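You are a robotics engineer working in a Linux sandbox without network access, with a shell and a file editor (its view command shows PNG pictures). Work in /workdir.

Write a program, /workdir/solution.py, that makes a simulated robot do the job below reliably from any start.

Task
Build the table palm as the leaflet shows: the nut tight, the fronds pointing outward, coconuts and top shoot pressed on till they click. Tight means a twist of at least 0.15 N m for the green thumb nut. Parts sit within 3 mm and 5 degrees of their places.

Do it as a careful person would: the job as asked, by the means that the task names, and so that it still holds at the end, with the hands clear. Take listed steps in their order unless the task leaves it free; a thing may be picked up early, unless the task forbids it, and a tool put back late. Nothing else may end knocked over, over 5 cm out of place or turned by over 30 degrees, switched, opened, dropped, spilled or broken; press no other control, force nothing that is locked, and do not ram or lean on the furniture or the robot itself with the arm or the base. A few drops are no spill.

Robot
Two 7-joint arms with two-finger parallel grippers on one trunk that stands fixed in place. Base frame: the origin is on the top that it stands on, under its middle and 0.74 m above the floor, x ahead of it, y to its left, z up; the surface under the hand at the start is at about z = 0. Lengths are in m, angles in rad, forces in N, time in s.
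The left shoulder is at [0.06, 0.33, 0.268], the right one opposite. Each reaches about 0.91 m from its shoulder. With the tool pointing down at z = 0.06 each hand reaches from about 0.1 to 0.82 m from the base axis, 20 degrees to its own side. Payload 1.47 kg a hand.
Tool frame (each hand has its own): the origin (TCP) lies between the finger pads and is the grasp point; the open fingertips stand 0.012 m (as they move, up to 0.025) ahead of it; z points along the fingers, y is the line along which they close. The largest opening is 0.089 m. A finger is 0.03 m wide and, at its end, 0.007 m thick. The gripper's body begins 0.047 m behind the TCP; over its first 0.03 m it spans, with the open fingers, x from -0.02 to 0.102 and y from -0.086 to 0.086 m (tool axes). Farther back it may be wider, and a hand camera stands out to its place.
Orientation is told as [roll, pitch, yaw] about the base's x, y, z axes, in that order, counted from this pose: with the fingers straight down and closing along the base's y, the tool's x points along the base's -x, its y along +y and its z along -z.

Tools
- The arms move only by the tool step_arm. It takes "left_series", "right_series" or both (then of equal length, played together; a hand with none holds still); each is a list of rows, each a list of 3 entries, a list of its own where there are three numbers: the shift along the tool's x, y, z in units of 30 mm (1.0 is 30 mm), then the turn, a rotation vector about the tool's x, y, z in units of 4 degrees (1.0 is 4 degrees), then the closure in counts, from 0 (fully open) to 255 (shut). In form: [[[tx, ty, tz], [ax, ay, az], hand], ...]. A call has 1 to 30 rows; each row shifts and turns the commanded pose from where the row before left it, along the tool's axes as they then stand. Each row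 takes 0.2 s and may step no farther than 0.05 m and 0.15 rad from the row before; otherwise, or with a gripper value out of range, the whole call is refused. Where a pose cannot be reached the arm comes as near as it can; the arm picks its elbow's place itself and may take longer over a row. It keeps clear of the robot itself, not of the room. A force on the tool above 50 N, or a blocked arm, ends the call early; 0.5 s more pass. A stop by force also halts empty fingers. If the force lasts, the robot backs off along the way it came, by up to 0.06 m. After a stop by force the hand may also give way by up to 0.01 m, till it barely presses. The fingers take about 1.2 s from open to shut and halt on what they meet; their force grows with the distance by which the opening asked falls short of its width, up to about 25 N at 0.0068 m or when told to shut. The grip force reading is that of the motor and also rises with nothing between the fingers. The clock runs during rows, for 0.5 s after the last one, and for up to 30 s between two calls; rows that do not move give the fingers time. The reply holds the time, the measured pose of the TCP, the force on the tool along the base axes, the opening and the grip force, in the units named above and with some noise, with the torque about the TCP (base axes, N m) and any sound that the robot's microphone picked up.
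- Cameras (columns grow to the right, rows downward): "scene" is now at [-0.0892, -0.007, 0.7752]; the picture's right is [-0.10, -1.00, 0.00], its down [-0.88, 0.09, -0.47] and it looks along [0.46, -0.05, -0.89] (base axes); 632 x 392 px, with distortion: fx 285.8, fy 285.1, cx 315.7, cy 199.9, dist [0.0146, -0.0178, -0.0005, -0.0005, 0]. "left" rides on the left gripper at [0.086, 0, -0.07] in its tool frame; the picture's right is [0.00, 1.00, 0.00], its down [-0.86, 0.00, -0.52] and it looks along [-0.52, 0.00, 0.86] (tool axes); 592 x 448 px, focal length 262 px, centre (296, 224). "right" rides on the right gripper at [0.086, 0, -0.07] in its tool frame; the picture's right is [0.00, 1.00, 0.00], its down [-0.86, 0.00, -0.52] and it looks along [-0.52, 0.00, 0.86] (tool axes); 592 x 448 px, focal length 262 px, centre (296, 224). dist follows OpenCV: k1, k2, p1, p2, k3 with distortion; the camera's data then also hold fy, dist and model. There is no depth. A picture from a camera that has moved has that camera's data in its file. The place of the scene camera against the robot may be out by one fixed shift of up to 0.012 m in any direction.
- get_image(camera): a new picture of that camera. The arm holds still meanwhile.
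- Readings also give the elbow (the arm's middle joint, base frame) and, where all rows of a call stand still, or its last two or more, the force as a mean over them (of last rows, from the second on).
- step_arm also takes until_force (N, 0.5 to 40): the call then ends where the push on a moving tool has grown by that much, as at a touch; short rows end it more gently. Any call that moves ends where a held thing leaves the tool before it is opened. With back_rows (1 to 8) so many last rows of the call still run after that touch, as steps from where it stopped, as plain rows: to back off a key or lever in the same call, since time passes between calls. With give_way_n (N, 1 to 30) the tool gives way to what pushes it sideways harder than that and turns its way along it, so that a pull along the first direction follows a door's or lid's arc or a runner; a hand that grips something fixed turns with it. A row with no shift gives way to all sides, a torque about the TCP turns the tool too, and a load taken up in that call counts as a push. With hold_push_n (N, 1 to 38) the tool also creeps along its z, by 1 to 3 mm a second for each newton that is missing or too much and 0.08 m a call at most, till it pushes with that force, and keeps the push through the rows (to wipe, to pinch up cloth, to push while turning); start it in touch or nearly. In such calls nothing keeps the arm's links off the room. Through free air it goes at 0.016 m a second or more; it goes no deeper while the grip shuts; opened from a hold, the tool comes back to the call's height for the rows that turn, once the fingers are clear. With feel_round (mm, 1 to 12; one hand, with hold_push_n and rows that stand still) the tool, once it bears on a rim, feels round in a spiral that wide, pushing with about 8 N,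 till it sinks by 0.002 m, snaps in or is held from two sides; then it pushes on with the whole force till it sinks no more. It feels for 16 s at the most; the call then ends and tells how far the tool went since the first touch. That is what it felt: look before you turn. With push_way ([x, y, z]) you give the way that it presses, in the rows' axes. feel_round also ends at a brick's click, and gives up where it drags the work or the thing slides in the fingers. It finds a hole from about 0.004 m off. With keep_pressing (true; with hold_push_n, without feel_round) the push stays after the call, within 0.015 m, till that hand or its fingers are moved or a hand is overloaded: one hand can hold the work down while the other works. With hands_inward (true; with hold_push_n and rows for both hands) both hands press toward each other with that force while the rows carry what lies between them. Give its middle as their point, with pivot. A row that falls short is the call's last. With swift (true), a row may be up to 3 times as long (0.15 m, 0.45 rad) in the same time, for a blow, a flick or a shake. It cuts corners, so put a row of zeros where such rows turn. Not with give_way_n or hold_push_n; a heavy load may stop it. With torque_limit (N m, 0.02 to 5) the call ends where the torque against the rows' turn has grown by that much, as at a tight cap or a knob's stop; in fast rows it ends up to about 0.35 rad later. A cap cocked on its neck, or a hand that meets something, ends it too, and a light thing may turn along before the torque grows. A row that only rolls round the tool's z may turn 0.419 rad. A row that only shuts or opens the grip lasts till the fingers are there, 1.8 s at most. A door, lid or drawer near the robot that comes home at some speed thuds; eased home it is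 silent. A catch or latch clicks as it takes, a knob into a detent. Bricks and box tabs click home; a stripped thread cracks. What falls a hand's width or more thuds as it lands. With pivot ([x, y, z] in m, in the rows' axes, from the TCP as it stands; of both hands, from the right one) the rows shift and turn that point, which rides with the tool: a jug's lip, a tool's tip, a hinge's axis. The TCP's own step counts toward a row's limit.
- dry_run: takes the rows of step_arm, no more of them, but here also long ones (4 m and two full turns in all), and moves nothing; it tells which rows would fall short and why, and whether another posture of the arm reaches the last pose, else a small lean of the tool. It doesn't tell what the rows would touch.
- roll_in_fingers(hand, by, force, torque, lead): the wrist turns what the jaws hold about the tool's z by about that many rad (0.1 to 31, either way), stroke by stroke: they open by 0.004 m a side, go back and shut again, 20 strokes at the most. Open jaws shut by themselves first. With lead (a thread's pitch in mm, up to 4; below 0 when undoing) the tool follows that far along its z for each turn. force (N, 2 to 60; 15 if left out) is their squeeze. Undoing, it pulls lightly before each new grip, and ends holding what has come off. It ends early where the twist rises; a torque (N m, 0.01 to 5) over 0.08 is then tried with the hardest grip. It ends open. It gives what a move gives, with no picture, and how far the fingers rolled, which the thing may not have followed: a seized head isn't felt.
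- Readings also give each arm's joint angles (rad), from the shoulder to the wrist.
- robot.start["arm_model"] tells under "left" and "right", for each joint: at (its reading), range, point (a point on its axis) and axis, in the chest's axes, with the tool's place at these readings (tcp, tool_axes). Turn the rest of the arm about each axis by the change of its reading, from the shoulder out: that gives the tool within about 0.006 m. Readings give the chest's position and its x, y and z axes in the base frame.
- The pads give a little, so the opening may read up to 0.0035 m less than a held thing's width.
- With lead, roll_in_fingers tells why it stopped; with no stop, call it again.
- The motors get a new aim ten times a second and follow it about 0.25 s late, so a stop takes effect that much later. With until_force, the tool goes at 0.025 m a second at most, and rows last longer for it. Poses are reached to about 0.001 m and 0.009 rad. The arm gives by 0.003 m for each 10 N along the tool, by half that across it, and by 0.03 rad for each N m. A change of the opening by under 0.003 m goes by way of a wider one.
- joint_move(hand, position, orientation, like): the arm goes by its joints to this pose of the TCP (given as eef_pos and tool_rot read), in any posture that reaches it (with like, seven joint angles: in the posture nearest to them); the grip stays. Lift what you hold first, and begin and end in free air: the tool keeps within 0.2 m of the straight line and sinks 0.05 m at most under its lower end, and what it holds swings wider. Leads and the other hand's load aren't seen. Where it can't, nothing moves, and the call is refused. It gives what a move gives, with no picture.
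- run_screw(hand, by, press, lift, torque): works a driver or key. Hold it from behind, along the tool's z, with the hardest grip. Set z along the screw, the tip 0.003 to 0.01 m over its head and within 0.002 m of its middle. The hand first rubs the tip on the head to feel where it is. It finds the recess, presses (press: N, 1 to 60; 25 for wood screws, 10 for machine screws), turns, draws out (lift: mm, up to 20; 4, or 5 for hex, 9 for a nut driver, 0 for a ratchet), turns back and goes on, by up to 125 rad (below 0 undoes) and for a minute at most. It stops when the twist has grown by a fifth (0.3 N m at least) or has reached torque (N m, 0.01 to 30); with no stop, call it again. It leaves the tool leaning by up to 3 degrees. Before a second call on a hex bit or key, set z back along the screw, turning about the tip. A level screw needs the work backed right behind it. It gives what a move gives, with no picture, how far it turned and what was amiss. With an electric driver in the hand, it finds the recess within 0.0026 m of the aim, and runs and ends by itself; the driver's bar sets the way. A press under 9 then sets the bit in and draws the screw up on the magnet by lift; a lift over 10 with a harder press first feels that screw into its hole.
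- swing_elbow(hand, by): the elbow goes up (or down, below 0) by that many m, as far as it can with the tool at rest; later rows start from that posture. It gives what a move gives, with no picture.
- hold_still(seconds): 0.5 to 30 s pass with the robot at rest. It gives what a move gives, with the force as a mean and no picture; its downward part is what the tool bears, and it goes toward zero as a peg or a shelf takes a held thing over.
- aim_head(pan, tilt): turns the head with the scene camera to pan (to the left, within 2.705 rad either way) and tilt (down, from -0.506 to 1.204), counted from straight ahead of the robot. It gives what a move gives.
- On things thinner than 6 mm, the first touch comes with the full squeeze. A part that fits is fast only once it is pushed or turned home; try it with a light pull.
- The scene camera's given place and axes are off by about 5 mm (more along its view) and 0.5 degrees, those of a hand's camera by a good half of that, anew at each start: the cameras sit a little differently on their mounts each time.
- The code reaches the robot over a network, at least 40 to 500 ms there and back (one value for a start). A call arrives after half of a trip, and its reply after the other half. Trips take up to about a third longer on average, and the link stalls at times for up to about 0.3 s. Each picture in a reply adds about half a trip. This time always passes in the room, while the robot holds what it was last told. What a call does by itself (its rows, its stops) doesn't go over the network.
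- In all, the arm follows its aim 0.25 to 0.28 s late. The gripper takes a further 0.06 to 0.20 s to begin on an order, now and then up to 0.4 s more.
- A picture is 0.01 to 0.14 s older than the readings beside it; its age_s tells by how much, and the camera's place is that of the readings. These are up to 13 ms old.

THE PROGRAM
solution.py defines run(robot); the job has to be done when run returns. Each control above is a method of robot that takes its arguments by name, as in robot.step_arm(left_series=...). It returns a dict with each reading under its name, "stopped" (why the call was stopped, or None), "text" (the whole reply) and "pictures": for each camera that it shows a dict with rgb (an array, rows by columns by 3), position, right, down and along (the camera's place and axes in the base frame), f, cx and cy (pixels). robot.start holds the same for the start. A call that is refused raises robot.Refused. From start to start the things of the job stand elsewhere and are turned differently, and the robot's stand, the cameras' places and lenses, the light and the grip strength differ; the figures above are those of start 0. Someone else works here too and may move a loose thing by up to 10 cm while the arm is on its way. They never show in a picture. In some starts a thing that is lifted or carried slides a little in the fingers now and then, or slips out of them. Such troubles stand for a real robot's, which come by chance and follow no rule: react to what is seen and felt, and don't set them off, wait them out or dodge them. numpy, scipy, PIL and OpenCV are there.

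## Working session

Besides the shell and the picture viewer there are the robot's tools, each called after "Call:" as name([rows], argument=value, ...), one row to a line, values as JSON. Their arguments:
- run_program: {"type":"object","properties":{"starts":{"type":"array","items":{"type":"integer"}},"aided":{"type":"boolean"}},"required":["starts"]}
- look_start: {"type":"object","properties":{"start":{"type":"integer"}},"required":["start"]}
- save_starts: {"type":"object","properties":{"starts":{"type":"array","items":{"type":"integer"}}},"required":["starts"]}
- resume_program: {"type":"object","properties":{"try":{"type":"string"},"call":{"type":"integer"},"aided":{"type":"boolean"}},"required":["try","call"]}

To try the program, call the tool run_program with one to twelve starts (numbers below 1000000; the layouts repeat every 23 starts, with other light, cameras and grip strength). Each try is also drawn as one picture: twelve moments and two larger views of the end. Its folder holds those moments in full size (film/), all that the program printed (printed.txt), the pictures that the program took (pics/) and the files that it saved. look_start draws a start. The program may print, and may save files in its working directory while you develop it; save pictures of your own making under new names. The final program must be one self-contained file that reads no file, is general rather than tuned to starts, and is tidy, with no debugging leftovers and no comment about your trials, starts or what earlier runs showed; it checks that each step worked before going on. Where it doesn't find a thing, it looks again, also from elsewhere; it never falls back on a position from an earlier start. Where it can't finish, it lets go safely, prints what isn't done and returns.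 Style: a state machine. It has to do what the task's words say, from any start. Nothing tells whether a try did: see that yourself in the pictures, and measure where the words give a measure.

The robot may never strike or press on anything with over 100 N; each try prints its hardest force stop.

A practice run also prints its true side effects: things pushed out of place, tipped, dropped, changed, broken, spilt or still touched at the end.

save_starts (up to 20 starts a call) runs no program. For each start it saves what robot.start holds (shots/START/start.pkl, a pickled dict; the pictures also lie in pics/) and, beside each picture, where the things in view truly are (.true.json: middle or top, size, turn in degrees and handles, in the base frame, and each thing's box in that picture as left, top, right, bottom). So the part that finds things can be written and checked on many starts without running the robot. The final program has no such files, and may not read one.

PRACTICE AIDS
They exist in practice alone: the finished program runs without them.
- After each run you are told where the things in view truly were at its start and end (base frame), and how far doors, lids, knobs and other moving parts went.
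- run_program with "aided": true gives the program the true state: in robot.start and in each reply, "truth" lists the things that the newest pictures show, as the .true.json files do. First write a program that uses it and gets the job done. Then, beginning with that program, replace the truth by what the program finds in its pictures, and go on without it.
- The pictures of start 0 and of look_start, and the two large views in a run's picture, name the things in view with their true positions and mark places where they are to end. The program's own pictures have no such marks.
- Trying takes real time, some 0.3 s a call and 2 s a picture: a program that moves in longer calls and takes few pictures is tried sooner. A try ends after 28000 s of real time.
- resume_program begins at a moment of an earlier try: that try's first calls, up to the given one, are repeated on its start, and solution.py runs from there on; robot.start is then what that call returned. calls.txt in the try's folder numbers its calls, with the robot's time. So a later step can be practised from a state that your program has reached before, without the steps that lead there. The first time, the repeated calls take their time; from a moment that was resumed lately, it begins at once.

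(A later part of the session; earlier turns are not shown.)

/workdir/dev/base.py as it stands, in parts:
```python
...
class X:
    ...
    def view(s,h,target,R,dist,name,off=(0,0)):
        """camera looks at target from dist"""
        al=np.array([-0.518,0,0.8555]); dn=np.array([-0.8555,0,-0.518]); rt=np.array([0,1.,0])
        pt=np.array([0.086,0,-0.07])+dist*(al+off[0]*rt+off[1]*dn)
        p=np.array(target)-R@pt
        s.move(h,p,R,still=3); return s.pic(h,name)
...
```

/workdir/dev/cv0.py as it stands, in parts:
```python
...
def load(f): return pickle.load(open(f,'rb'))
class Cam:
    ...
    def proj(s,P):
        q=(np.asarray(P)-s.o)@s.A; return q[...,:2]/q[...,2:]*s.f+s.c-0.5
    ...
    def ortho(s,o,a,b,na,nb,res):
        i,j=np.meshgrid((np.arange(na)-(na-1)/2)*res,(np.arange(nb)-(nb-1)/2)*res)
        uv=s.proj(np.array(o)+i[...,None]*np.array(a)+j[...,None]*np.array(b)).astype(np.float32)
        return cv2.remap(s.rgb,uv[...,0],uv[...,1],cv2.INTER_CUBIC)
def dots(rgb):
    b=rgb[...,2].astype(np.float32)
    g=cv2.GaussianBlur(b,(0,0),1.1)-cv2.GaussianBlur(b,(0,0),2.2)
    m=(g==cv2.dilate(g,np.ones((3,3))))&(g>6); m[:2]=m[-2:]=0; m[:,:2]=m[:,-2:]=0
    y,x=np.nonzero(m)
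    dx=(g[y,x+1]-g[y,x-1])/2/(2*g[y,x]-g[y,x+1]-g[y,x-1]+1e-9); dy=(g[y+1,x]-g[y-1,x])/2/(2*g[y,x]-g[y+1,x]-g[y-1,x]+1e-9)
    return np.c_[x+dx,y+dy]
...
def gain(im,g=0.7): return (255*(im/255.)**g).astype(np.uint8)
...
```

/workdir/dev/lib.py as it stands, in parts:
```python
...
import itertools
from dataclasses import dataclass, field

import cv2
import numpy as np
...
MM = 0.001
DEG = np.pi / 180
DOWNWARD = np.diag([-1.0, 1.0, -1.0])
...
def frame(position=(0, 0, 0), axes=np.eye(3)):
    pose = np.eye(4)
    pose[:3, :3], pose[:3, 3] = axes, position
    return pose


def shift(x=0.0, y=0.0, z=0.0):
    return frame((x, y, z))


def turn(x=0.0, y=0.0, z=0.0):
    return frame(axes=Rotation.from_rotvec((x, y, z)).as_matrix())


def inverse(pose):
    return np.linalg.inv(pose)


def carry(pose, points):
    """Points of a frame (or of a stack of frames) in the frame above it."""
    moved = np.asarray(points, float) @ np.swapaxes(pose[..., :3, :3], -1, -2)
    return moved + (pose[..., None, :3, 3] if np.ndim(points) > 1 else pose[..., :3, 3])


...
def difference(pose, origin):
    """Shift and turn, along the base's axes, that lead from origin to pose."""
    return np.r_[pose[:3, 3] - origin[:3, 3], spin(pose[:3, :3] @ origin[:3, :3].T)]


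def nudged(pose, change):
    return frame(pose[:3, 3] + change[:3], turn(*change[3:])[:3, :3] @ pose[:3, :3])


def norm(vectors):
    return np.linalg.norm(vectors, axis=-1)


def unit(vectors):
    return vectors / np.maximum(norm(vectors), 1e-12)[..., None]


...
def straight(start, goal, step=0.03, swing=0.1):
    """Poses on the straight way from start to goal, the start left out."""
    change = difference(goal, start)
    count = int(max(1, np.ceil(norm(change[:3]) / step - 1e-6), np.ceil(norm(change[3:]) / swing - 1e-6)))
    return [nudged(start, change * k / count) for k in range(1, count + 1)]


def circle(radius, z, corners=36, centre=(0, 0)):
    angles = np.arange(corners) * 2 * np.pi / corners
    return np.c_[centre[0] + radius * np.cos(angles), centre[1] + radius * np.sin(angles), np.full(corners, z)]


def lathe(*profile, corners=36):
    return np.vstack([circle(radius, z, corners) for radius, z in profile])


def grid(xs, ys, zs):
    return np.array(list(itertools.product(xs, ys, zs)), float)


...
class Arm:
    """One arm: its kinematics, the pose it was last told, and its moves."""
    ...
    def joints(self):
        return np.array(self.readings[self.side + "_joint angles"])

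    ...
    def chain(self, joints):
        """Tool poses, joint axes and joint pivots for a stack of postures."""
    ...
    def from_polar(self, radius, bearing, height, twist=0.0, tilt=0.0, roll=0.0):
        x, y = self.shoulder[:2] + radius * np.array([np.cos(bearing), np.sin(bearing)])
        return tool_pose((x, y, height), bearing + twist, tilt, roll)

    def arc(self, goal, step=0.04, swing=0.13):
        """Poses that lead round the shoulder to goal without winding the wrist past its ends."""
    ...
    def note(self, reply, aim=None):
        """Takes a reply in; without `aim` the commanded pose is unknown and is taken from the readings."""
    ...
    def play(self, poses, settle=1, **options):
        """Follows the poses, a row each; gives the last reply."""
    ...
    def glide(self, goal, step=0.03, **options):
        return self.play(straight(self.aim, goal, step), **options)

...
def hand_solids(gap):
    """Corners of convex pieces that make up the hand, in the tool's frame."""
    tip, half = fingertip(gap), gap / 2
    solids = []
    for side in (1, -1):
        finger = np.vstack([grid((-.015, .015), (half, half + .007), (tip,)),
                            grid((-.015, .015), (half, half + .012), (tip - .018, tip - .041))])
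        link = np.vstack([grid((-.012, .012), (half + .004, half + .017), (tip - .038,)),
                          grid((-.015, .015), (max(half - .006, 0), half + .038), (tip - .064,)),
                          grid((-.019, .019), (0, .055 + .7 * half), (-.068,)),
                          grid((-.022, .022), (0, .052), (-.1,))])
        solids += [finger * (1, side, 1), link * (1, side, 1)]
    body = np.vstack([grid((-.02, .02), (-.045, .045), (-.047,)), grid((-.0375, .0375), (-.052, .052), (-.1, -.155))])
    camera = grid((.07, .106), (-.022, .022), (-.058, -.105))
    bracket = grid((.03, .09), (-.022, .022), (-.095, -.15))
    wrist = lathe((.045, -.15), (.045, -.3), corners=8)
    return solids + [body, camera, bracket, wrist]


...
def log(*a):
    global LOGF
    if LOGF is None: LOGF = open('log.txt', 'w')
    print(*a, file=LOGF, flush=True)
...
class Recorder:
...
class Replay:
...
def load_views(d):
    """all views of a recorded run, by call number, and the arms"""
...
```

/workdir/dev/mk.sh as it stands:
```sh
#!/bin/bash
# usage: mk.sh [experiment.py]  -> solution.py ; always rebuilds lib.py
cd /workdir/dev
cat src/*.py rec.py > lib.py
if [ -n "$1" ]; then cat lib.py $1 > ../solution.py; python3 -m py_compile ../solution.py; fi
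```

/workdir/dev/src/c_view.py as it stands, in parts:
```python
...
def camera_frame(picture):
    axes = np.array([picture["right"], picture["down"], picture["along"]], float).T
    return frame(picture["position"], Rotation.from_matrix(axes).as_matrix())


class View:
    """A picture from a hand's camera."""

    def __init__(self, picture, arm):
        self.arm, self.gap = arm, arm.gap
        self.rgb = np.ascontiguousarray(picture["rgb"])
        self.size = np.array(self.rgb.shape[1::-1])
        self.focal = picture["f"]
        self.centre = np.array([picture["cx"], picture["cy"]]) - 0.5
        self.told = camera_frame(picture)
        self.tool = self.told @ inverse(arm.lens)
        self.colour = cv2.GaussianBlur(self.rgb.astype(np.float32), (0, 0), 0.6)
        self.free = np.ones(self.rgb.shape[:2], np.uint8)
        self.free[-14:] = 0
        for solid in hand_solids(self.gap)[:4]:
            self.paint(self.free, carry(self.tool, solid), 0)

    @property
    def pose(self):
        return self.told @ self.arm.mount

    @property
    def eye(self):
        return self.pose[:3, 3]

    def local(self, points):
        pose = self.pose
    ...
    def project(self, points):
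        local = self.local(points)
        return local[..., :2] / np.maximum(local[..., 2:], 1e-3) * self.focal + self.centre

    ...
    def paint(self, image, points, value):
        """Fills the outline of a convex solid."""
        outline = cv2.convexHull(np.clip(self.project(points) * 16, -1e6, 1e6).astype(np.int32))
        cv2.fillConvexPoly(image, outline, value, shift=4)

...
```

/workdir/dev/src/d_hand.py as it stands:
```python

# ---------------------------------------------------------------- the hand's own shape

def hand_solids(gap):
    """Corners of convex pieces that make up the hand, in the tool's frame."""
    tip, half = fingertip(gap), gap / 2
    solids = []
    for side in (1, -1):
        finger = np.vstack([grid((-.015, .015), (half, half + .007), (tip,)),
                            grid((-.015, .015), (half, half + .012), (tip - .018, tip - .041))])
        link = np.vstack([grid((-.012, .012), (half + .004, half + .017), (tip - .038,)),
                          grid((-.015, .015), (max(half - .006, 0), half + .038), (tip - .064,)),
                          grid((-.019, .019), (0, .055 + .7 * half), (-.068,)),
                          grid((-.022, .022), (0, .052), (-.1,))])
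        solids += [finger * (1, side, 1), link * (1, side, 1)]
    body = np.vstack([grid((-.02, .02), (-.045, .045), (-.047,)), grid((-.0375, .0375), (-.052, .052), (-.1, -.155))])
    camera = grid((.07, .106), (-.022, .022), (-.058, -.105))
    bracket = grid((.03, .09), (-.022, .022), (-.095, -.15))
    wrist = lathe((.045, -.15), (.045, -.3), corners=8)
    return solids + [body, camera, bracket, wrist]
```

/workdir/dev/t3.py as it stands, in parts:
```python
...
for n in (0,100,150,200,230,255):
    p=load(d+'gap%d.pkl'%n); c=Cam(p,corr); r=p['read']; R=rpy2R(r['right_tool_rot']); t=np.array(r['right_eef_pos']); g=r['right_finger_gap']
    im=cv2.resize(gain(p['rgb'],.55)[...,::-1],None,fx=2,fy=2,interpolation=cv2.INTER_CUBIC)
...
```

View /workdir/v/a.png

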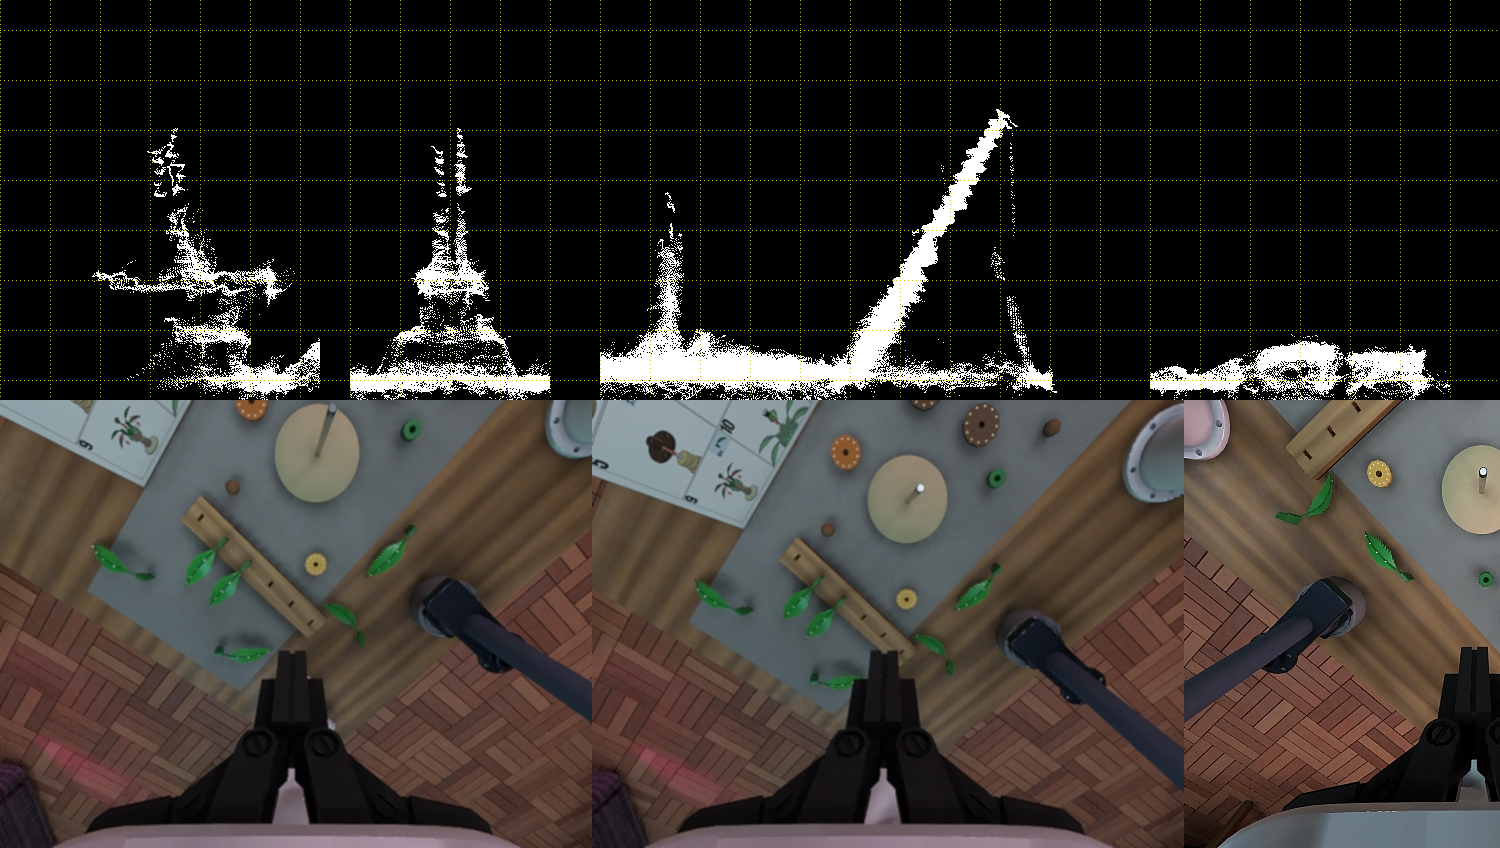

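```bash
cd /workdir/dev && python3 - <<'E'
from lib import *
ims=[]
for g,(x0,y0) in ((0,(90,262)),(0,(385,262)),(150,(200,245))):
    p=pickle.load(open(f'../runs/005_start0/gap{g}.pkl','rb')); im=(255*np.clip(p['rgb']/160,0,1)**.6).astype(np.uint8)[y0:y0+170,x0:x0+125,::-1]
    ims.append(cv2.resize(im,None,fx=5,fy=5,interpolation=cv2.INTER_CUBIC))
cv2.imwrite('../v/a.png',np.hstack(ims))
E
```

```text
(no output)
```

View /workdir/v/a.png

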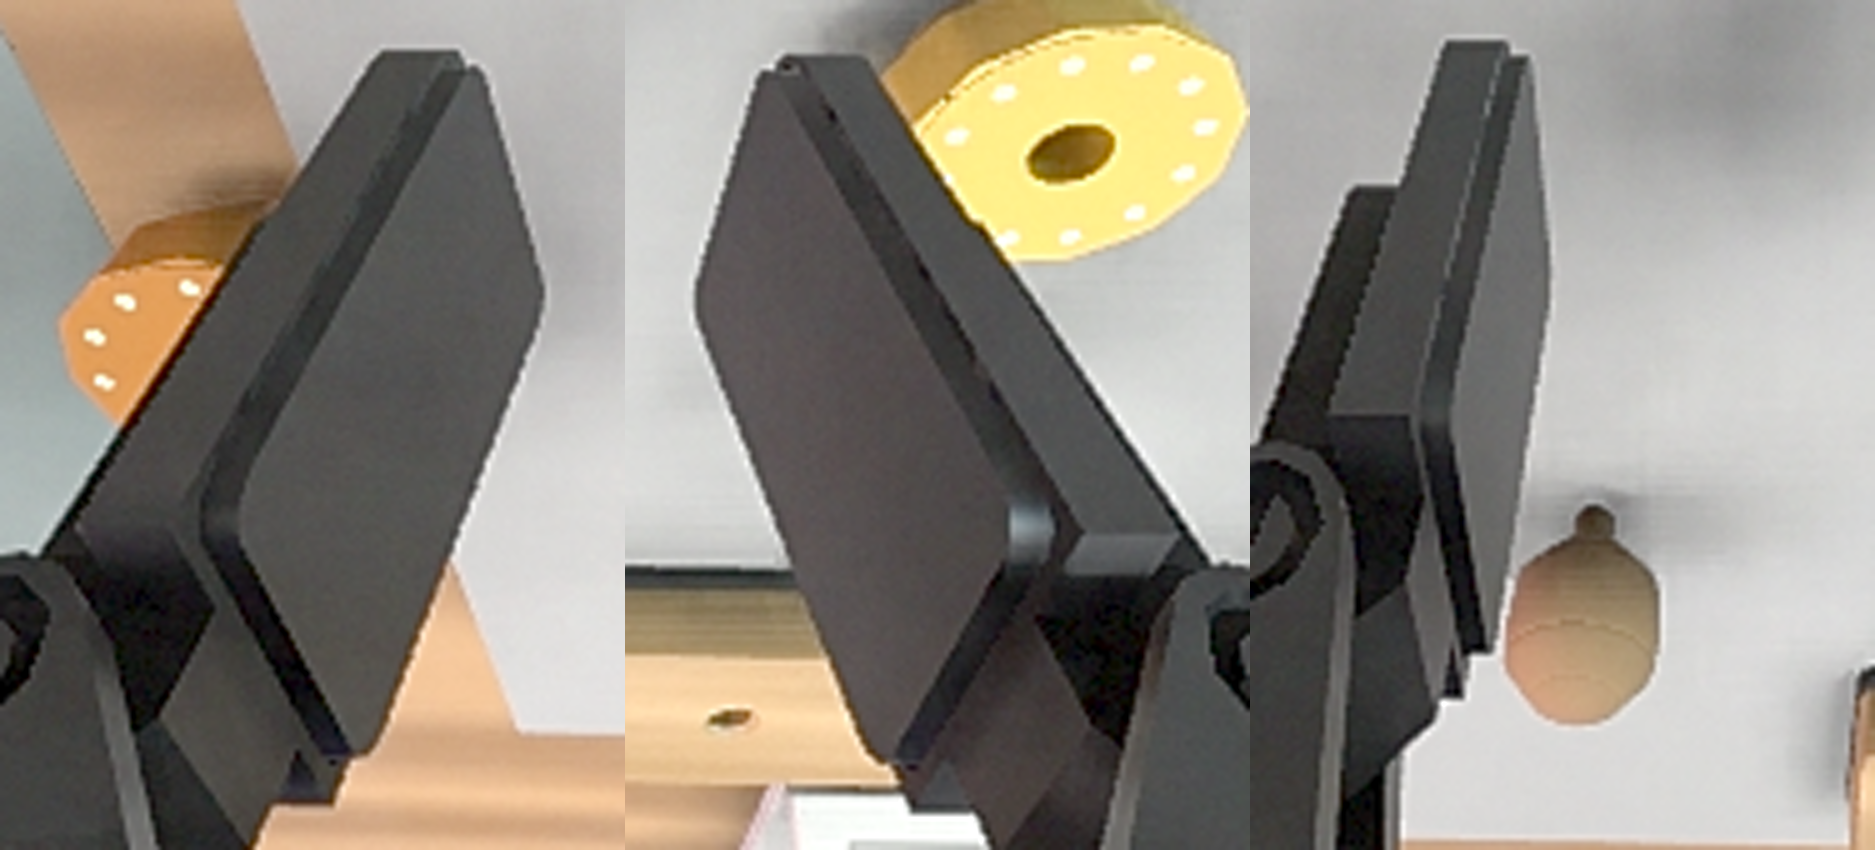

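```bash
cd /workdir/dev && python3 - <<'E'
from cv0 import *
corr=np.load('corr0r.npy'); ims=[]
P=[load('../runs/005_start0/cal%d.pkl'%i) for i in range(7)]
for c,yaw,R in (((.305,-.171),-85,.025),((.332,-.263),-101,.017),((.396,-.153),-84,.025)):
    cs=[Cam(p,corr) for p in P]; cs=[k for k in cs if (k.proj([*c,.016])>30).all() and (k.proj([*c,.016])<[560,260]).all()]
    k=min(cs,key=lambda k:np.linalg.norm(k.o[:2]-c)); a=np.radians(yaw)
    im=gain(k.ortho([*c,.016],[np.cos(a),np.sin(a),0],[np.sin(a),-np.cos(a),0],600,600,.0001))[...,::-1].copy()
    for n,col in ((12,(0,0,255)),(10,(255,0,0))):
        for t in np.arange(n)*2*np.pi/n: cv2.circle(im,(int(300+(R+.002)*1e4*np.cos(t)),int(300+(R+.002)*1e4*np.sin(t))),4,col,-1)
    ims.append(im)
cv2.imwrite('../v/a.png',np.hstack(ims))
E
```

```text
(no output)
```

View /workdir/v/a.png

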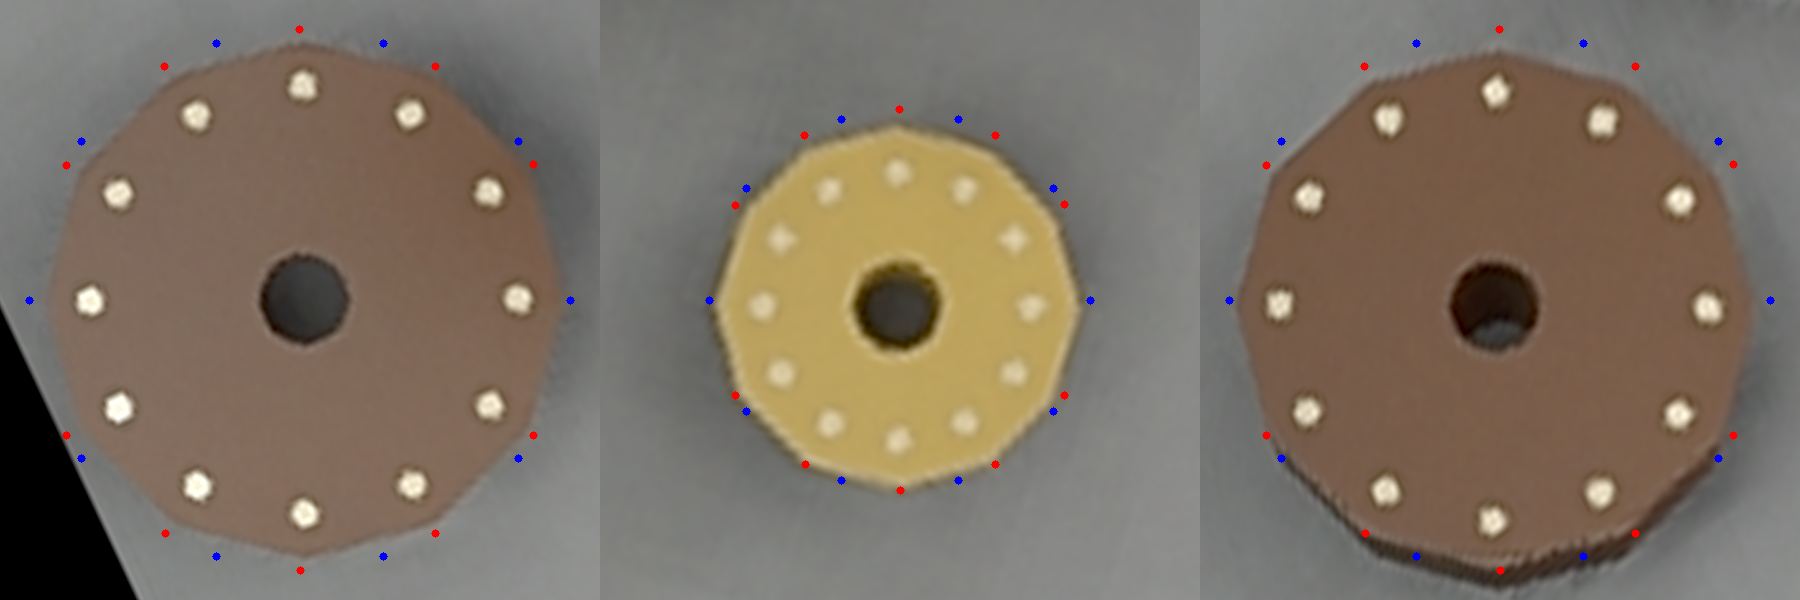

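```bash
cd /workdir/dev && python3 - <<'E'
s=open('src/c_view.py').read()
a=s.index("class View:"); b=s.index("    @property\n    def pose")
s=s[:a]+'''def hue(colours):
    """Red and blue against green, on a log scale: a colour without its brightness."""
    logs = np.log(np.maximum(colours, 0) + 4)
    return logs[..., [0, 2]] - logs[..., 1:2]


def sample(image, pixels):
    pixels = np.asarray(pixels, np.float32)
    flat = pixels.reshape(len(pixels), -1, 2)
    return cv2.remap(image, flat, None, cv2.INTER_LINEAR).reshape(pixels.shape[:-1] + image.shape[2:])


class View:
    """A picture from a hand's camera."""

    def __init__(self, picture, arm):
        self.arm, self.gap = arm, arm.gap
        self.rgb = np.ascontiguousarray(picture["rgb"])
        self.size = np.array(self.rgb.shape[1::-1])
        self.focal = picture["f"]
        self.centre = np.array([picture["cx"], picture["cy"]]) - 0.5
        self.told = camera_frame(picture)
        self.tool = self.told @ inverse(arm.lens)

    @cached_property
    def colour(self):
        return cv2.GaussianBlur(self.rgb.astype(np.float32), (0, 0), 0.6)

    @cached_property
    def free(self):
        """The pixels that the hand does not hide."""
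        free = np.zeros(self.rgb.shape[:2], np.uint8)
        free[3:-3, 3:-3] = 1
        for solid in hand_solids(self.gap)[:5]:
            self.paint(free, carry(self.tool, solid), 0)
        return cv2.erode(free, np.ones((3, 3)))

    @cached_property
    def slopes(self):
        """How strongly the colour changes in each of eight directions."""
        across, down = (cv2.Sobel(self.colour, -1, *order, scale=1 / 8) for order in ((1, 0), (0, 1)))
        xx, xy, yy = (cv2.transform(a * b, np.ones((1, 3))) for a, b in ((across, across), (across, down), (down, down)))
        total = np.sqrt(xx + yy)
        directions = np.arange(8) * np.pi / 8
        along = [np.cos(a) ** 2 * xx + np.sin(2 * a) * xy + np.sin(a) ** 2 * yy for a in directions]
        return np.array([total * (np.maximum(square, 0) / (xx + yy + 1e-6)) ** 2 for square in along], np.float16)

    @cached_property
    def white_spots(self):
        """Pixel positions of small bright dots."""
        pale = self.rgb.min(2).astype(np.float32)
        peak = cv2.GaussianBlur(pale, (0, 0), 1.2) - cv2.GaussianBlur(pale, (0, 0), 2.4)
        rows, columns = np.nonzero((peak == cv2.dilate(peak, np.ones((3, 3)))) & (peak > 3) & (self.free > 0))
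        spots = []
        for index, (dy, dx) in ((columns, (0, 1)), (rows, (1, 0))):
            before, here, after = (peak[rows + k * dy, columns + k * dx] for k in (-1, 0, 1))
            spots.append(index + (after - before) / (2 * (2 * here - before - after) + 1e-6))
        spots = np.column_stack(spots)
        if not len(spots):
            return spots
        round_about = sample(pale, spots[:, None] + circle(4.0, 0, 12)[:, :2])
        centre = sample(pale, spots)
        return spots[np.sort(round_about)[:, -2] < centre - 0.5 * (centre - np.median(round_about, 1))]

'''+s[b:]
open('src/c_view.py','w').write(s)
s=open('src/a_geometry.py').read()
s=s.replace("from dataclasses import dataclass, field\n","from dataclasses import dataclass, field\nfrom functools import cached_property\n")
open('src/a_geometry.py','w').write(s)
s=open('src/d_hand.py').read()
s=s.replace("grid((-.02, .02), (-.045, .045), (-.047,)), grid((-.0375, .0375), (-.052, .052), (-.1, -.155))","grid((-.02, .02), (-.045, .045), (-.047,)), grid((-.0375, .0375), (-.052, .052), (-.085, -.155))")
open('src/d_hand.py','w').write(s)
E
cat > src/e_fit.py <<'E'

# ---------------------------------------------------------------- fitting shapes to pictures

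@dataclass(eq=False)
class Shape:
    """A thing made of convex solids, with the rims of its holes (marks) and its white dots (spots)."""
    name: str
    solids: list
    hue: tuple = (0, 0)
    marks: list = field(default_factory=list)
    spots: np.ndarray = field(default_factory=lambda: np.zeros((0, 3)))
    period: float = 0.0
    rests: list = field(default_factory=list)

    @cached_property
    def corners(self):
        return np.vstack(self.solids)

    @cached_property
    def middle(self):
        return (self.corners.min(0) + self.corners.max(0)) / 2

    @cached_property
    def radius(self):
        return norm(self.corners - self.middle).max()

    @cached_property
    def faces(self):
        return [np.unique(ConvexHull(solid).equations.round(7), axis=0) for solid in self.solids]

    def hides(self, points, eye):
        """Which points (in the shape's frame) the shape itself hides from the eye."""
        hidden = np.zeros(len(points), bool)
        for faces in self.faces:
            closing = (points - eye) @ faces[:, :3].T
            share = -(faces[:, :3] @ eye + faces[:, 3] + 0.3 * MM) / np.where(closing == 0, 1e-12, closing)
            enter = np.where(closing <= 0, share, -np.inf).max(1)
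            leave = np.where(closing > 0, share, np.inf).min(1)
            hidden |= (enter < leave) & (enter < 1) & (leave > 0)
        return hidden

    def outline(self, view, pose, spacing=1.5, marks=True):
        """Points along the silhouette and the visible marks, with their outward normals in the picture."""
        loops = [solid[cv2.convexHull(view.project(carry(pose, solid)).astype(np.float32), returnPoints=False)[:, 0]]
                 for solid in self.solids]
        outer = sum(map(len, loops))
        loops += self.marks if marks else []
        starts, ends = np.vstack(loops), np.vstack([np.roll(loop, -1, 0) for loop in loops])
        sides = view.project(carry(pose, ends)) - view.project(carry(pose, starts))
        lengths = np.minimum(norm(sides), 600)
        travelled = np.arange(spacing / 2, lengths.sum() - 1e-6, spacing)
        side = np.searchsorted(np.cumsum(lengths), travelled)
        share = 1 - (np.cumsum(lengths)[side] - travelled) / lengths[side]
        points = starts[side] + (ends - starts)[side] * share[:, None]
        normals = unit(sides[side] @ [[0, -1], [1, 0]])
        is_outer = side < outer
        keep = np.ones(len(points), bool)
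        if len(self.solids) > 1 and len(points):
            covered = np.zeros(view.rgb.shape[:2], np.uint8)
            for solid in self.solids:
                view.paint(covered, carry(pose, solid), 255)
            keep = ~is_outer | (sample(covered, view.project(carry(pose, points)) + 1.6 * normals) < 150)
        if not is_outer.all():
            keep[~is_outer] = ~self.hides(points[~is_outer], carry(inverse(pose), view.eye))
        return points[keep], normals[keep], is_outer[keep]

    def seen_spots(self, view, pose):
        if not len(self.spots):
            return self.spots
        spots = self.spots[~self.hides(self.spots, carry(inverse(pose), view.eye))]
        return spots[sample(view.free, view.project(carry(pose, spots))) > 0] if len(spots) else spots


def nearest_edges(view, pixels, normals, reach):
    """How far along each normal the likeliest edge lies, and how strong it is."""
    steps = np.arange(-reach - 0.75, reach + 0.76, 0.25)
    profiles = sample(view.colour, pixels[:, None] + normals[:, None] * steps[:, None])
    slopes, steps = norm(profiles[:, 4:] - profiles[:, :-4]), steps[2:-2]
    peaks = (slopes[:, 1:-1] >= slopes[:, 2:]) & (slopes[:, 1:-1] >= slopes[:, :-2])
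    merit = peaks * np.sqrt(slopes[:, 1:-1]) * np.exp(-0.5 * (steps[1:-1] / reach) ** 2)
    best = merit.argmax(1) + 1
    before, here, after = (slopes[np.arange(len(pixels)), best + k] for k in (-1, 0, 1))
    offsets = steps[best] + 0.25 * np.clip((after - before) / (2 * (2 * here - before - after) + 1e-6), -1, 1)
    return offsets, here * (merit.max(1) > 0)


def matches(shape, pose, view, reach, free=None):
    """Points of the shape, the pixels that they belong at, the directions in which these hold, and weights."""
    free = view.free if free is None else free
    points, normals, _ = shape.outline(view, pose)
    found = [(np.zeros((0, 3)), np.zeros((0, 2)), np.zeros((0, 2)), np.zeros(0))]
    if len(points):
        pixels = view.project(carry(pose, points))
        offsets, strength = nearest_edges(view, pixels, normals, reach)
        pixels = pixels + normals * offsets[:, None]
        found.append((points, pixels, normals, np.clip((strength - 2) / 10, 0, 1) * (sample(free, pixels) > 0)))
    spots = shape.seen_spots(view, pose)
    if len(spots) and len(view.white_spots):
        distances = norm(view.project(carry(pose, spots))[:, None] - view.white_spots)
        pixels, weights = view.white_spots[distances.argmin(1)], 3.0 * (distances.min(1) < reach + 0.5)
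        found += [(spots, pixels, np.tile(axis, (len(spots), 1)), weights) for axis in np.eye(2)]
    return [np.concatenate(column) for column in zip(*found)]


def misfit(view, pose, match):
    points, pixels, normals, weights = match
    return np.sum((view.project(carry(pose, points)) - pixels) * normals, axis=1) * weights


def solve(residuals, start, spread, scale):
    """Robust least squares for changes whose likely sizes are `spread`, going on from `start`."""
    values = np.array(start, float)
    for _ in range(3):
        errors = residuals(values)
        slopes = np.column_stack([(residuals(values + step) - errors) / 1e-5 for step in 1e-5 * np.eye(len(values))])
        slopes = slopes * spread
        weighted = slopes.T / (1 + (errors / scale) ** 2) / (4 * scale) ** 2
        normal = weighted @ slopes + np.eye(len(values))
        values -= spread * np.linalg.solve(normal, weighted @ errors + values / spread)
    return values


def refine(shape, pose, views, spread, reaches=(5, 3, 2, 1.5), pivot=None):
    """The pose near the given one that fits the pictures best; `spread` is its leeway (shift, turn; base axes)."""
    pivot = shift(*(shape.middle if pivot is None else pivot))
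    start, back = pose @ pivot, inverse(pivot)
    change, spread = np.zeros(6), np.asarray(spread, float)
    for reach in reaches:
        found = [matches(shape, nudged(start, change) @ back, view, reach) for view in views]

        def residuals(values):
            trial = nudged(start, values) @ back
            return np.concatenate([misfit(view, trial, match) for view, match in zip(views, found)])

        change = solve(residuals, change, spread, reach / 5)
    return nudged(start, change) @ back

E
./mk.sh; cat > dbg.py <<'E'
from lib import *
def gain(im,g=.7): return (255*(im/255.)**g).astype(np.uint8)
def draw(view,items,size=400,pad=1.2,ctr=None,rad=None,txt=''):
    U=[]
    for shape,pose in items:
        p,n,o=shape.outline(view,pose,2.0); U.append(view.project(carry(pose,np.vstack([p,shape.seen_spots(view,pose)]))))
    u=np.vstack(U) if U else np.zeros((0,2))
    if ctr is None: ctr=(u.min(0)+u.max(0))/2
    r=rad or np.ptp(u,axis=0).max()/2*pad+3; k=size/2/r
    M=np.array([[k,0,size/2-k*ctr[0]],[0,k,size/2-k*ctr[1]]]); im=cv2.warpAffine(gain(view.rgb)[...,::-1].copy(),M,(size,size),flags=cv2.INTER_CUBIC)
    for p in np.clip(u@M[:,:2].T+M[:,2],-1e4,1e4): cv2.circle(im,(int(p[0]*16),int(p[1]*16)),12,(0,0,255),-1,cv2.LINE_AA,4)
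    cv2.putText(im,txt,(3,13),0,.45,(0,255,255),1)
    return im
def sheet(ims,cols,f='../v/a.png'):
    ims=list(ims)
    while len(ims)%cols: ims.append(ims[0]*0)
    cv2.imwrite(f,np.vstack([np.hstack(ims[i:i+cols]) for i in range(0,len(ims),cols)]))
class OldArm:
    def __init__(s,mount): s.mount=mount; s.lens=None; s.side='right'
def oldview(f,arm):
    p=pickle.load(open(f,'rb')); r=p['read']; arm.gap=r['right_finger_gap']
    T=frame(r['right_eef_pos'],Rotation.from_euler('xyz',r['right_tool_rot']).as_matrix()@DOWNWARD)
    L=inverse(T)@camera_frame(p)
    if arm.lens is None: arm.lens=L
    v=View(p,arm); v.L=L; return v
def fitdims(make,x0,spread,views,reaches=(4,2.5,1.5,1.5),free=None):
    """make(x) -> list of (shape,pose) per view ; vertex topology fixed"""
    from scipy.optimize import least_squares
    x=np.array(x0,float); spread=np.array(spread,float)
    def verts(sh): return np.vstack(sh.solids+sh.marks+[sh.spots])
    for reach in reaches:
        S=[]
        for v,(sh,po) in zip(views,make(x)):
            m=matches(sh,po,v,reach,None if free is None else free(v)); Vx=verts(sh); pts=m[0]
            # express each point by the two corners of its edge
            idx=np.zeros((len(pts),2),int); t=np.zeros(len(pts)); best=np.full(len(pts),9.); k=0
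            loops=[]
            for so in sh.solids:
                loops.append(k+cv2.convexHull(v.project(carry(po,so)).astype(np.float32),returnPoints=False)[:,0]); k+=len(so)
            for so in sh.marks: loops.append(k+np.arange(len(so))); k+=len(so)
            I=np.concatenate(loops+[k+np.arange(len(sh.spots))]); J=np.concatenate([np.roll(l,-1) for l in loops]+[k+np.arange(len(sh.spots))])
            A=Vx[I];Dd=Vx[J]-A; tt=np.clip(((pts[:,None]-A)*Dd).sum(2)/((Dd**2).sum(1)+1e-18),0,1); d=norm(A+tt[...,None]*Dd-pts[:,None]); e=d.argmin(1)
            S.append((I[e],J[e],tt[np.arange(len(e)),e][:,None],m))
        def res(y):
            out=[]
            for v,(sh,po),(I,J,t,m) in zip(views,make(y),S):
                Vx=verts(sh); out.append(misfit(v,po,(Vx[I]*(1-t)+Vx[J]*t,*m[1:])))
            return np.concatenate(out+[(y-x0)/spread*.3])
        r=least_squares(res,x,x_scale=spread,loss='cauchy',f_scale=reach/5,max_nfev=10); x=r.x
    f=r.fun[r.fun!=0]; return x,np.median(abs(f)),r
E
cat > t8.py <<'E'
from dbg import *
c=np.load('corr0r.npy'); arm=OldArm(frame(c[:3],turn(*c[3:])[:3,:3])); print(c)
V=[oldview(f'../runs/005_start0/cal{i}.pkl',arm) for i in range(7)]
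for v in V: print((difference(v.L,V[0].L)*1000).round(1))
rings=[(.305,-.171,-85,0),(.332,-.263,-101,2),(.396,-.153,-84,0),(.375,-.461,152,1),(.432,-.02,-125,1)]
def ring(a,h,d,hole,dz): return Shape('r',[lathe((a/np.cos(15*DEG),0),(a/np.cos(15*DEG),h),corners=12)],marks=[circle(hole,h,16)],spots=circle(d,h+dz,12))
pairs=[(v,k) for v in V for k,r in enumerate(rings) if (v.project([r[0],r[1],.016])>40).all() and (v.project([r[0],r[1],.016])<[550,400]).all() and sample(v.free,v.project(circle(.02,.016,8,r[:2]))).all()]
print(len(pairs))
def make(x):
    arm.mount=frame(x[:3],turn(*x[3:6])[:3,:3])
    for v in V: v.focal=262.1*(1+x[6])
    sh=[ring(x[7+k],x[10],x[11+k],x[14],x[15]) for k in range(3)]
    return [(sh[rings[k][3]],shift(x[16+3*k],x[17+3*k],0)@turn(z=x[18+3*k])) for v,k in pairs]
x0=np.r_[c,0,.025,.021,.017,.016,.0215,.0175,.0135,.0045,0,np.ravel([(r[0],r[1],r[2]*DEG) for r in rings])]
for ff in (1e-6,.01):
  x,m,r=fitdims(make,x0,np.r_[[.003]*3,[.005]*3,ff,[.001]*9,[.002,.002,.05]*5],[v for v,k in pairs])
  print((x[:16]*1000).round(2),m,r.cost)
  if ff<1e-3: np.save('corr0r2.npy',x[:6])
E
python3 t8.py
```

```text
[-0.0009  0.0008  0.0036  0.0023 -0.0036 -0.0032]
[0. 0. 0. 0. 0. 0.]
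[ 0.1  0.4  0.1  1.4 -1.6 -0.4]
[-0.5  0.8 -0.8  1.4  3.   0.1]
[-0.4  0.2 -0.2  0.8 -0.3 -1.6]
[-0.5 -0.5 -0.2 -1.3  1.8 -0.8]
[-0.5 -0.5 -0.3  0.1  2.3 -1.5]
[-0.1 -0.4 -0.3 -1.3  3.1  0.3]
25
[-0.81  0.66  3.94  3.13 -4.06 -3.52  0.   25.08 21.14 17.43 14.97 21.46 17.52 13.45  4.48  0.26] 0.21688349143235564 124.47164254842393
[-0.8   0.63  3.37  2.75 -4.11 -3.27  2.85 25.08 21.11 17.43 15.06 21.46 17.51 13.45  4.49  0.26] 0.21869761294420875 123.324396530976
```

```bash
cd /workdir/dev && cat > t9.py <<'E'
from dbg import *
c=np.load('corr0r2.npy'); arm=OldArm(frame(c[:3],turn(*c[3:])[:3,:3]))
V=[oldview(f'../runs/005_start0/cal{i}.pkl',arm) for i in range(7)]
class R: start=pickle.load(open('../shots/0/start.pkl','rb'))
A=Arm(R,'right')
rings=[(.305,-.171,-85,0),(.332,-.263,-101,2),(.396,-.153,-84,0),(.375,-.461,152,1),(.432,-.02,-125,1)]
def ring(a,h,d,hole,dz): return Shape('r',[lathe((a/np.cos(15*DEG),0),(a/np.cos(15*DEG),h),corners=12)],marks=[circle(hole,h,16)],spots=circle(d,h+dz,12))
pairs=[(v,k) for v in V for k,r in enumerate(rings) if (v.project([r[0],r[1],.016])>40).all() and (v.project([r[0],r[1],.016])<[550,400]).all() and sample(v.free,v.project(circle(.02,.016,8,r[:2]))).all()]
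def make(x):
    arm.mount=frame(x[:3],turn(*x[3:6])[:3,:3])
    sh=[ring(x[7+k],x[10],x[11+k],x[14],x[15]) for k in range(3)]
    return [(sh[rings[k][3]],shift(x[16+3*k],x[17+3*k],0)@turn(z=x[18+3*k])) for v,k in pairs]
x0=np.r_[c,0,.025,.021,.017,.016,.0215,.0175,.0135,.0045,0,np.ravel([(r[0],r[1],r[2]*DEG) for r in rings])]
told=[v.told.copy() for v in V]
for mode in ('cam','eef','fk'):
    for i,v in enumerate(V):
        A.readings=pickle.load(open(f'../runs/005_start0/cal{i}.pkl','rb'))['read']; F=A.chain(A.joints[None])[0][0]
        v.told={'cam':told[i],'eef':A.pose@arm.lens,'fk':F@arm.lens}[mode]
        if mode=='cam': print((difference(told[i]@inverse(arm.lens),A.pose)*1000).round(1),(difference(F,A.pose)*1000).round(1))
    x,m,r=fitdims(make,x0,np.r_[[.003]*3,[.005]*3,1e-6,[.001]*9,[.002,.002,.05]*5],[v for v,k in pairs]); print(mode,(x[:16]*1000).round(2),m,r.cost)
# survey: camera vs reading vs aim
for s in (46,):
    arms,W=load_views('../runs/009_start%d'%s)
    for n,v in list(W.items())[:16]:
        a=v.arm; a.readings=v.readings; F=a.chain(a.joints[None])[0][0]; print(n,a.side,(difference(v.tool,a.pose)*1000).round(1),(difference(F,a.pose)*1000).round(1))
E
python3 t9.py
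```

```text
[ 0.  0.  0.  0. -0.  0.] [ 0.3 -0.1  0.2 -0.2 -0.9 -1.4]
[-0.3  0.2  0.1  0.7 -2.   0.4] [-0.2 -0.2 -0.1  0.6  0.2  0.1]
[-0.7  0.4  0.5 -3.2 -0.7 -0.1] [ 0.2  0.   0.4  1.4 -0.4 -1. ]
[-0.1  0.6  0.1  0.1 -0.3  1.8] [ 0.  -0.3  0.4 -1.5  0.4  1.3]
[ 0.4 -0.4 -0.1  1.5  1.8  0.1] [ 0.2 -0.4  0.1 -0.3 -0.1 -1.5]
[-0.2 -0.4  0.1  1.9  1.3  1.5] [ 0.5 -0.3  0.5 -1.2 -1.2 -1. ]
[-0.3 -0.1  0.   3.4  0.4  0.2] [ 0.1  0.1  0.1  0.6 -1.1  0. ]
cam [-0.83  0.67  3.94  3.15 -3.99 -3.52  0.   25.08 21.12 17.43 14.99 21.46 17.52 13.45  4.48  0.25] 0.21632135333703673 123.69261504792746
eef [-1.24  1.67  3.43  3.73 -2.78 -2.33  0.   25.01 21.01 17.35 16.53 21.39 17.47 13.38  4.46  0.15] 0.22279627529743268 129.6107235725626
fk [-1.76  1.19  3.51  1.89 -2.27 -4.13  0.   24.99 20.95 17.36 16.59 21.4  17.52 13.4   4.46  0.14] 0.24616881470272198 165.36937015021903
4 left [-0.6 -1.3 -0.  -0.9  1.8 -0.9] [-0.3 -0.7  0.1 -0.8 -0.9 -1.6]
5 right [-0.4  1.  -0.2 -0.6  1.  -0.5] [ 0.2  0.1 -0.4 -0.4  0.5 -1. ]
7 left [-0.2 -1.4 -0.3 -0.7  1.8 -0.8] [ 0.2 -0.4  0.5 -1.9 -1.7 -1.1]
8 right [-0.5  0.8 -0.5 -0.9  1.2 -0.7] [-0.5 -0.6 -0.  -1.1  0.1 -2. ]
10 left [-0.4 -1.2 -0.3 -0.8  1.9 -0.7] [-0.2 -0.3 -0.1 -1.4 -0.  -1. ]
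11 right [-0.3  0.9 -0.4 -0.6  0.8 -0.4] [ 0.1  0.3  0.3 -1.5 -0.1 -0.6]
13 left [ 0.5 -1.4 -0.  -0.8  2.6 -0.4] [ 0.   0.1  0.4  0.1 -1.5  0.8]
14 right [-1.   0.5 -0.  -0.2  1.7 -0.1] [-0.3 -0.3 -0.3 -0.3  2.  -0.2]
16 left [ 0.4 -1.3 -0.1 -0.7  2.8 -0.4] [-0.2  0.2  0.2 -0.4 -0.4  0.9]
17 right [-1.2  0.7 -0.1 -0.2  1.9 -0.6] [-0.2 -0.2 -0.2  0.1  1.4 -0.1]
19 left [ 0.6 -1.2 -0.2 -1.   2.4 -0.4] [ 0.2 -0.4 -0.9  0.2  1.9 -1. ]
20 right [-1.1  1.1 -0.2 -0.2  1.9 -0.5] [-0.2  0.1 -0.  -0.1  1.2 -0.6]
22 left [ 0.8 -0.7 -0.  -1.8  2.2 -0. ] [-0.4  0.   0.   0.3  1.4  1.5]
23 right [-0.8 -0.3 -0.2 -1.6  0.7 -1.2] [ 0.3 -0.5 -0.1 -0.9 -0.3 -0.3]
25 left [ 1.2 -0.9 -0.1 -2.7  2.3 -0.5] [-0.3 -0.1  0.  -0.3  1.2  0.5]
26 right [-1.2 -0.2 -0.2 -2.   1.2  0.3] [-0.1  0.1 -0.2 -0.1  0.9 -0.3]
```

```bash
cd /workdir/dev && cat > t10.py <<'E'
from dbg import *
for s in (46,49):
    arms,W=load_views('../runs/009_start%d'%s)
    for h,a in arms.items():
        L=shift(.086,0,-.07); ax=a.lens[:3,:3]; th=np.arctan2(.5172,.8559)
        L[:3,:3]=np.array([[0,1,0],[-np.cos(th),0,-np.sin(th)],[-np.sin(th),0,np.cos(th)]]).T
        D=[]
        for n,v in W.items():
            if v.arm is a: a.readings=v.readings; D.append(difference(a.pose,v.told@inverse(L))*1000)
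        D=np.array(D); print(s,h,D.mean(0).round(2),D.std(0).round(2)); print(D.reshape(6,3,6).mean(1).round(1))
E
python3 t10.py
```

```text
46 left [-0.22  0.55 -0.37  0.31 -1.08  0.23] [0.17 0.21 0.16 0.77 0.62 0.56]
[[-0.3  0.8 -0.2  1.4 -0.6  0.5]
 [-0.4  0.5 -0.3  0.  -1.5  0.1]
 [-0.3  0.5 -0.3  0.5 -1.9  0.3]
 [-0.1  0.3 -0.5 -0.2 -0.6  0.2]
 [-0.   0.5 -0.5 -0.5 -0.8  0.5]
 [-0.2  0.7 -0.4  0.7 -1.  -0.1]]
46 right [ 0.39 -0.23  0.82  0.94 -0.77  0.55] [0.14 0.27 0.14 0.54 0.42 0.48]
[[ 0.4 -0.1  1.   1.3 -0.3  0.8]
 [ 0.4 -0.4  0.8 -0.1 -1.   0.6]
 [ 0.5 -0.3  0.9  0.9 -0.7  0.5]
 [ 0.5 -0.4  0.7  1.1 -0.4  1. ]
 [ 0.3  0.   0.7  0.8 -1.4  0.6]
 [ 0.3 -0.3  0.8  1.5 -0.9 -0.2]]
49 left [-0.18 -0.49 -0.31  0.41 -0.29  0.67] [0.14 0.27 0.14 0.67 0.63 0.58]
[[-0.2 -0.3 -0.2  0.1 -0.1  0.8]
 [-0.3 -0.4 -0.5  0.7  0.4  0. ]
 [-0.1 -0.8 -0.2 -0.3 -0.5  0.8]
 [-0.1 -0.7 -0.2  0.5 -0.2  1. ]
 [-0.2 -0.4 -0.3  0.5 -0.9  0.6]
 [-0.1 -0.5 -0.5  1.  -0.4  0.8]]
49 right [-0.64  0.47  0.78  0.09  0.51  0.35] [0.17 0.25 0.14 0.49 0.53 0.79]
[[-0.5  0.7  0.8  0.4  0.2 -0.4]
 [-0.6  0.4  0.7 -0.2  0.6  0.3]
 [-0.7  0.2  0.8 -0.8 -0.3  0.9]
 [-0.7  0.5  0.9  0.1  1.2  0.8]
 [-0.6  0.3  0.8  0.5  0.6  0.3]
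 [-0.7  0.7  0.8  0.6  0.9  0.2]]
```

```bash
cd /workdir/dev && cat > t10.py <<'E'
from dbg import *
L=shift(.086,0,-.07); th=np.arctan2(.5172,.8559)
L[:3,:3]=np.array([[0,1,0],[-np.cos(th),0,-np.sin(th)],[-np.sin(th),0,np.cos(th)]]).T
for s in (46,49):
    rb=Replay('../runs/009_start%d'%s)
    for h in ('left','right'):
        a=Arm(rb,h); aim=camera_frame(rb.start['pictures'][h])@inverse(L); D=[]
        for name,k,r in rb._c:
            if name=='step_arm':
                for t,w,c in k[h+'_series']: aim=aim@frame(np.array(t)*.03,turn(*np.array(w)*4*DEG)[:3,:3])
            if name=='get_image' and k['camera']==h: D.append(difference(camera_frame(r['pictures'][h])@inverse(L),aim)*1000)
        D=np.array(D); print(s,h,D.mean(0).round(2),D.std(0).round(2))
        if s==46 and h=='right': print(D.round(1))
E
python3 t10.py
```

```text
46 left [-0.71 -0.43  0.52  0.02 -0.07 -0.8 ] [1.1  1.42 1.3  2.12 2.32 0.86]
46 right [ 0.32  0.96 -1.12 -1.19 -0.05 -0.27] [0.76 1.15 1.03 1.69 2.14 2.02]
[[ 0.4  0.3 -0.5 -3.2  1.8  3.1]
 [ 0.6  0.7 -1.4 -3.5  2.   3. ]
 [ 0.3 -0.9  0.9 -3.3  1.6  3.2]
 [ 1.2  1.   0.3 -0.  -2.4  1.9]
 [-0.   3.1 -1.3  0.  -2.2  1.5]
 [ 1.   1.8 -1.1  0.  -2.2  1.5]
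 [-0.1  0.2 -0.7 -3.   2.  -1.2]
 [-1.2 -0.4 -0.6 -3.5  2.4 -0.7]
 [ 0.  -0.1 -0.4 -3.4  2.  -1.1]
 [-0.1  0.9 -1.2 -0.4  2.3 -1.6]
 [ 0.9 -0.3 -0.3 -0.4  2.1 -1.7]
 [-0.9  2.2 -1.9 -0.7  2.4 -1.7]
 [ 1.1  3.3 -2.8  1.2 -1.3 -2.6]
 [ 1.6  0.4 -2.1  1.3 -1.8 -3.2]
 [ 0.4  0.1 -2.2  1.3 -1.6 -2.5]
 [ 0.8  2.1 -2.7 -1.7 -2.1 -0.9]
 [-1.   1.  -2.3 -1.4 -2.9 -1. ]
 [ 0.7  1.7  0.2 -0.8 -2.8 -1. ]]
49 left [ 0.36  0.37 -0.04 -0.66 -1.54  0.24] [1.14 1.32 0.78 2.07 1.11 2.63]
49 right [ 0.03 -0.1  -1.25  1.37 -1.93 -0.68] [0.84 0.92 1.08 1.35 1.48 1.39]
```

```bash
cd /workdir/dev && cat > e7.py <<'E'
def run(robot):
    robot=Recorder(robot); a=Arm(robot,'right'); out=open('o.txt','w')
    g=a.from_polar(.4,.5,.3,0); a.play(a.arc(g),3); o=a.aim.copy()
    def show(t): print(t,(difference(a.aim,o)[:3]*1000).round(2),(difference(a.pose,a.aim)*1000).round(1),file=out)
    show('arrive')
    for i in range(3): a.play([a.aim],2); show('zero')
    for i in range(12): a.play([shift(x=.0003)@a.aim],2); show('x')
    for i in range(8): a.play([shift(z=-.0005)@a.aim],2); show('z')
    for i in range(6): a.play([shift(y=.005*(-1)**i)@a.aim],2); show('y5')
    for i in range(4): a.play([shift(y=.04*(-1)**i)@a.aim],2); show('y40')
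    for i in range(4): a.play(straight(a.aim,shift(y=.04*(-1)**i)@a.aim,.004),2); show('y40slow')
    for i in range(4): a.glide(shift(z=-.005)@a.aim,until_force=5); show('uf')
    for i in range(3): a.note(robot.hold_still(seconds=1),a.aim); show('hold')
E
./mk.sh e7.py
```

```text
(no output)
```

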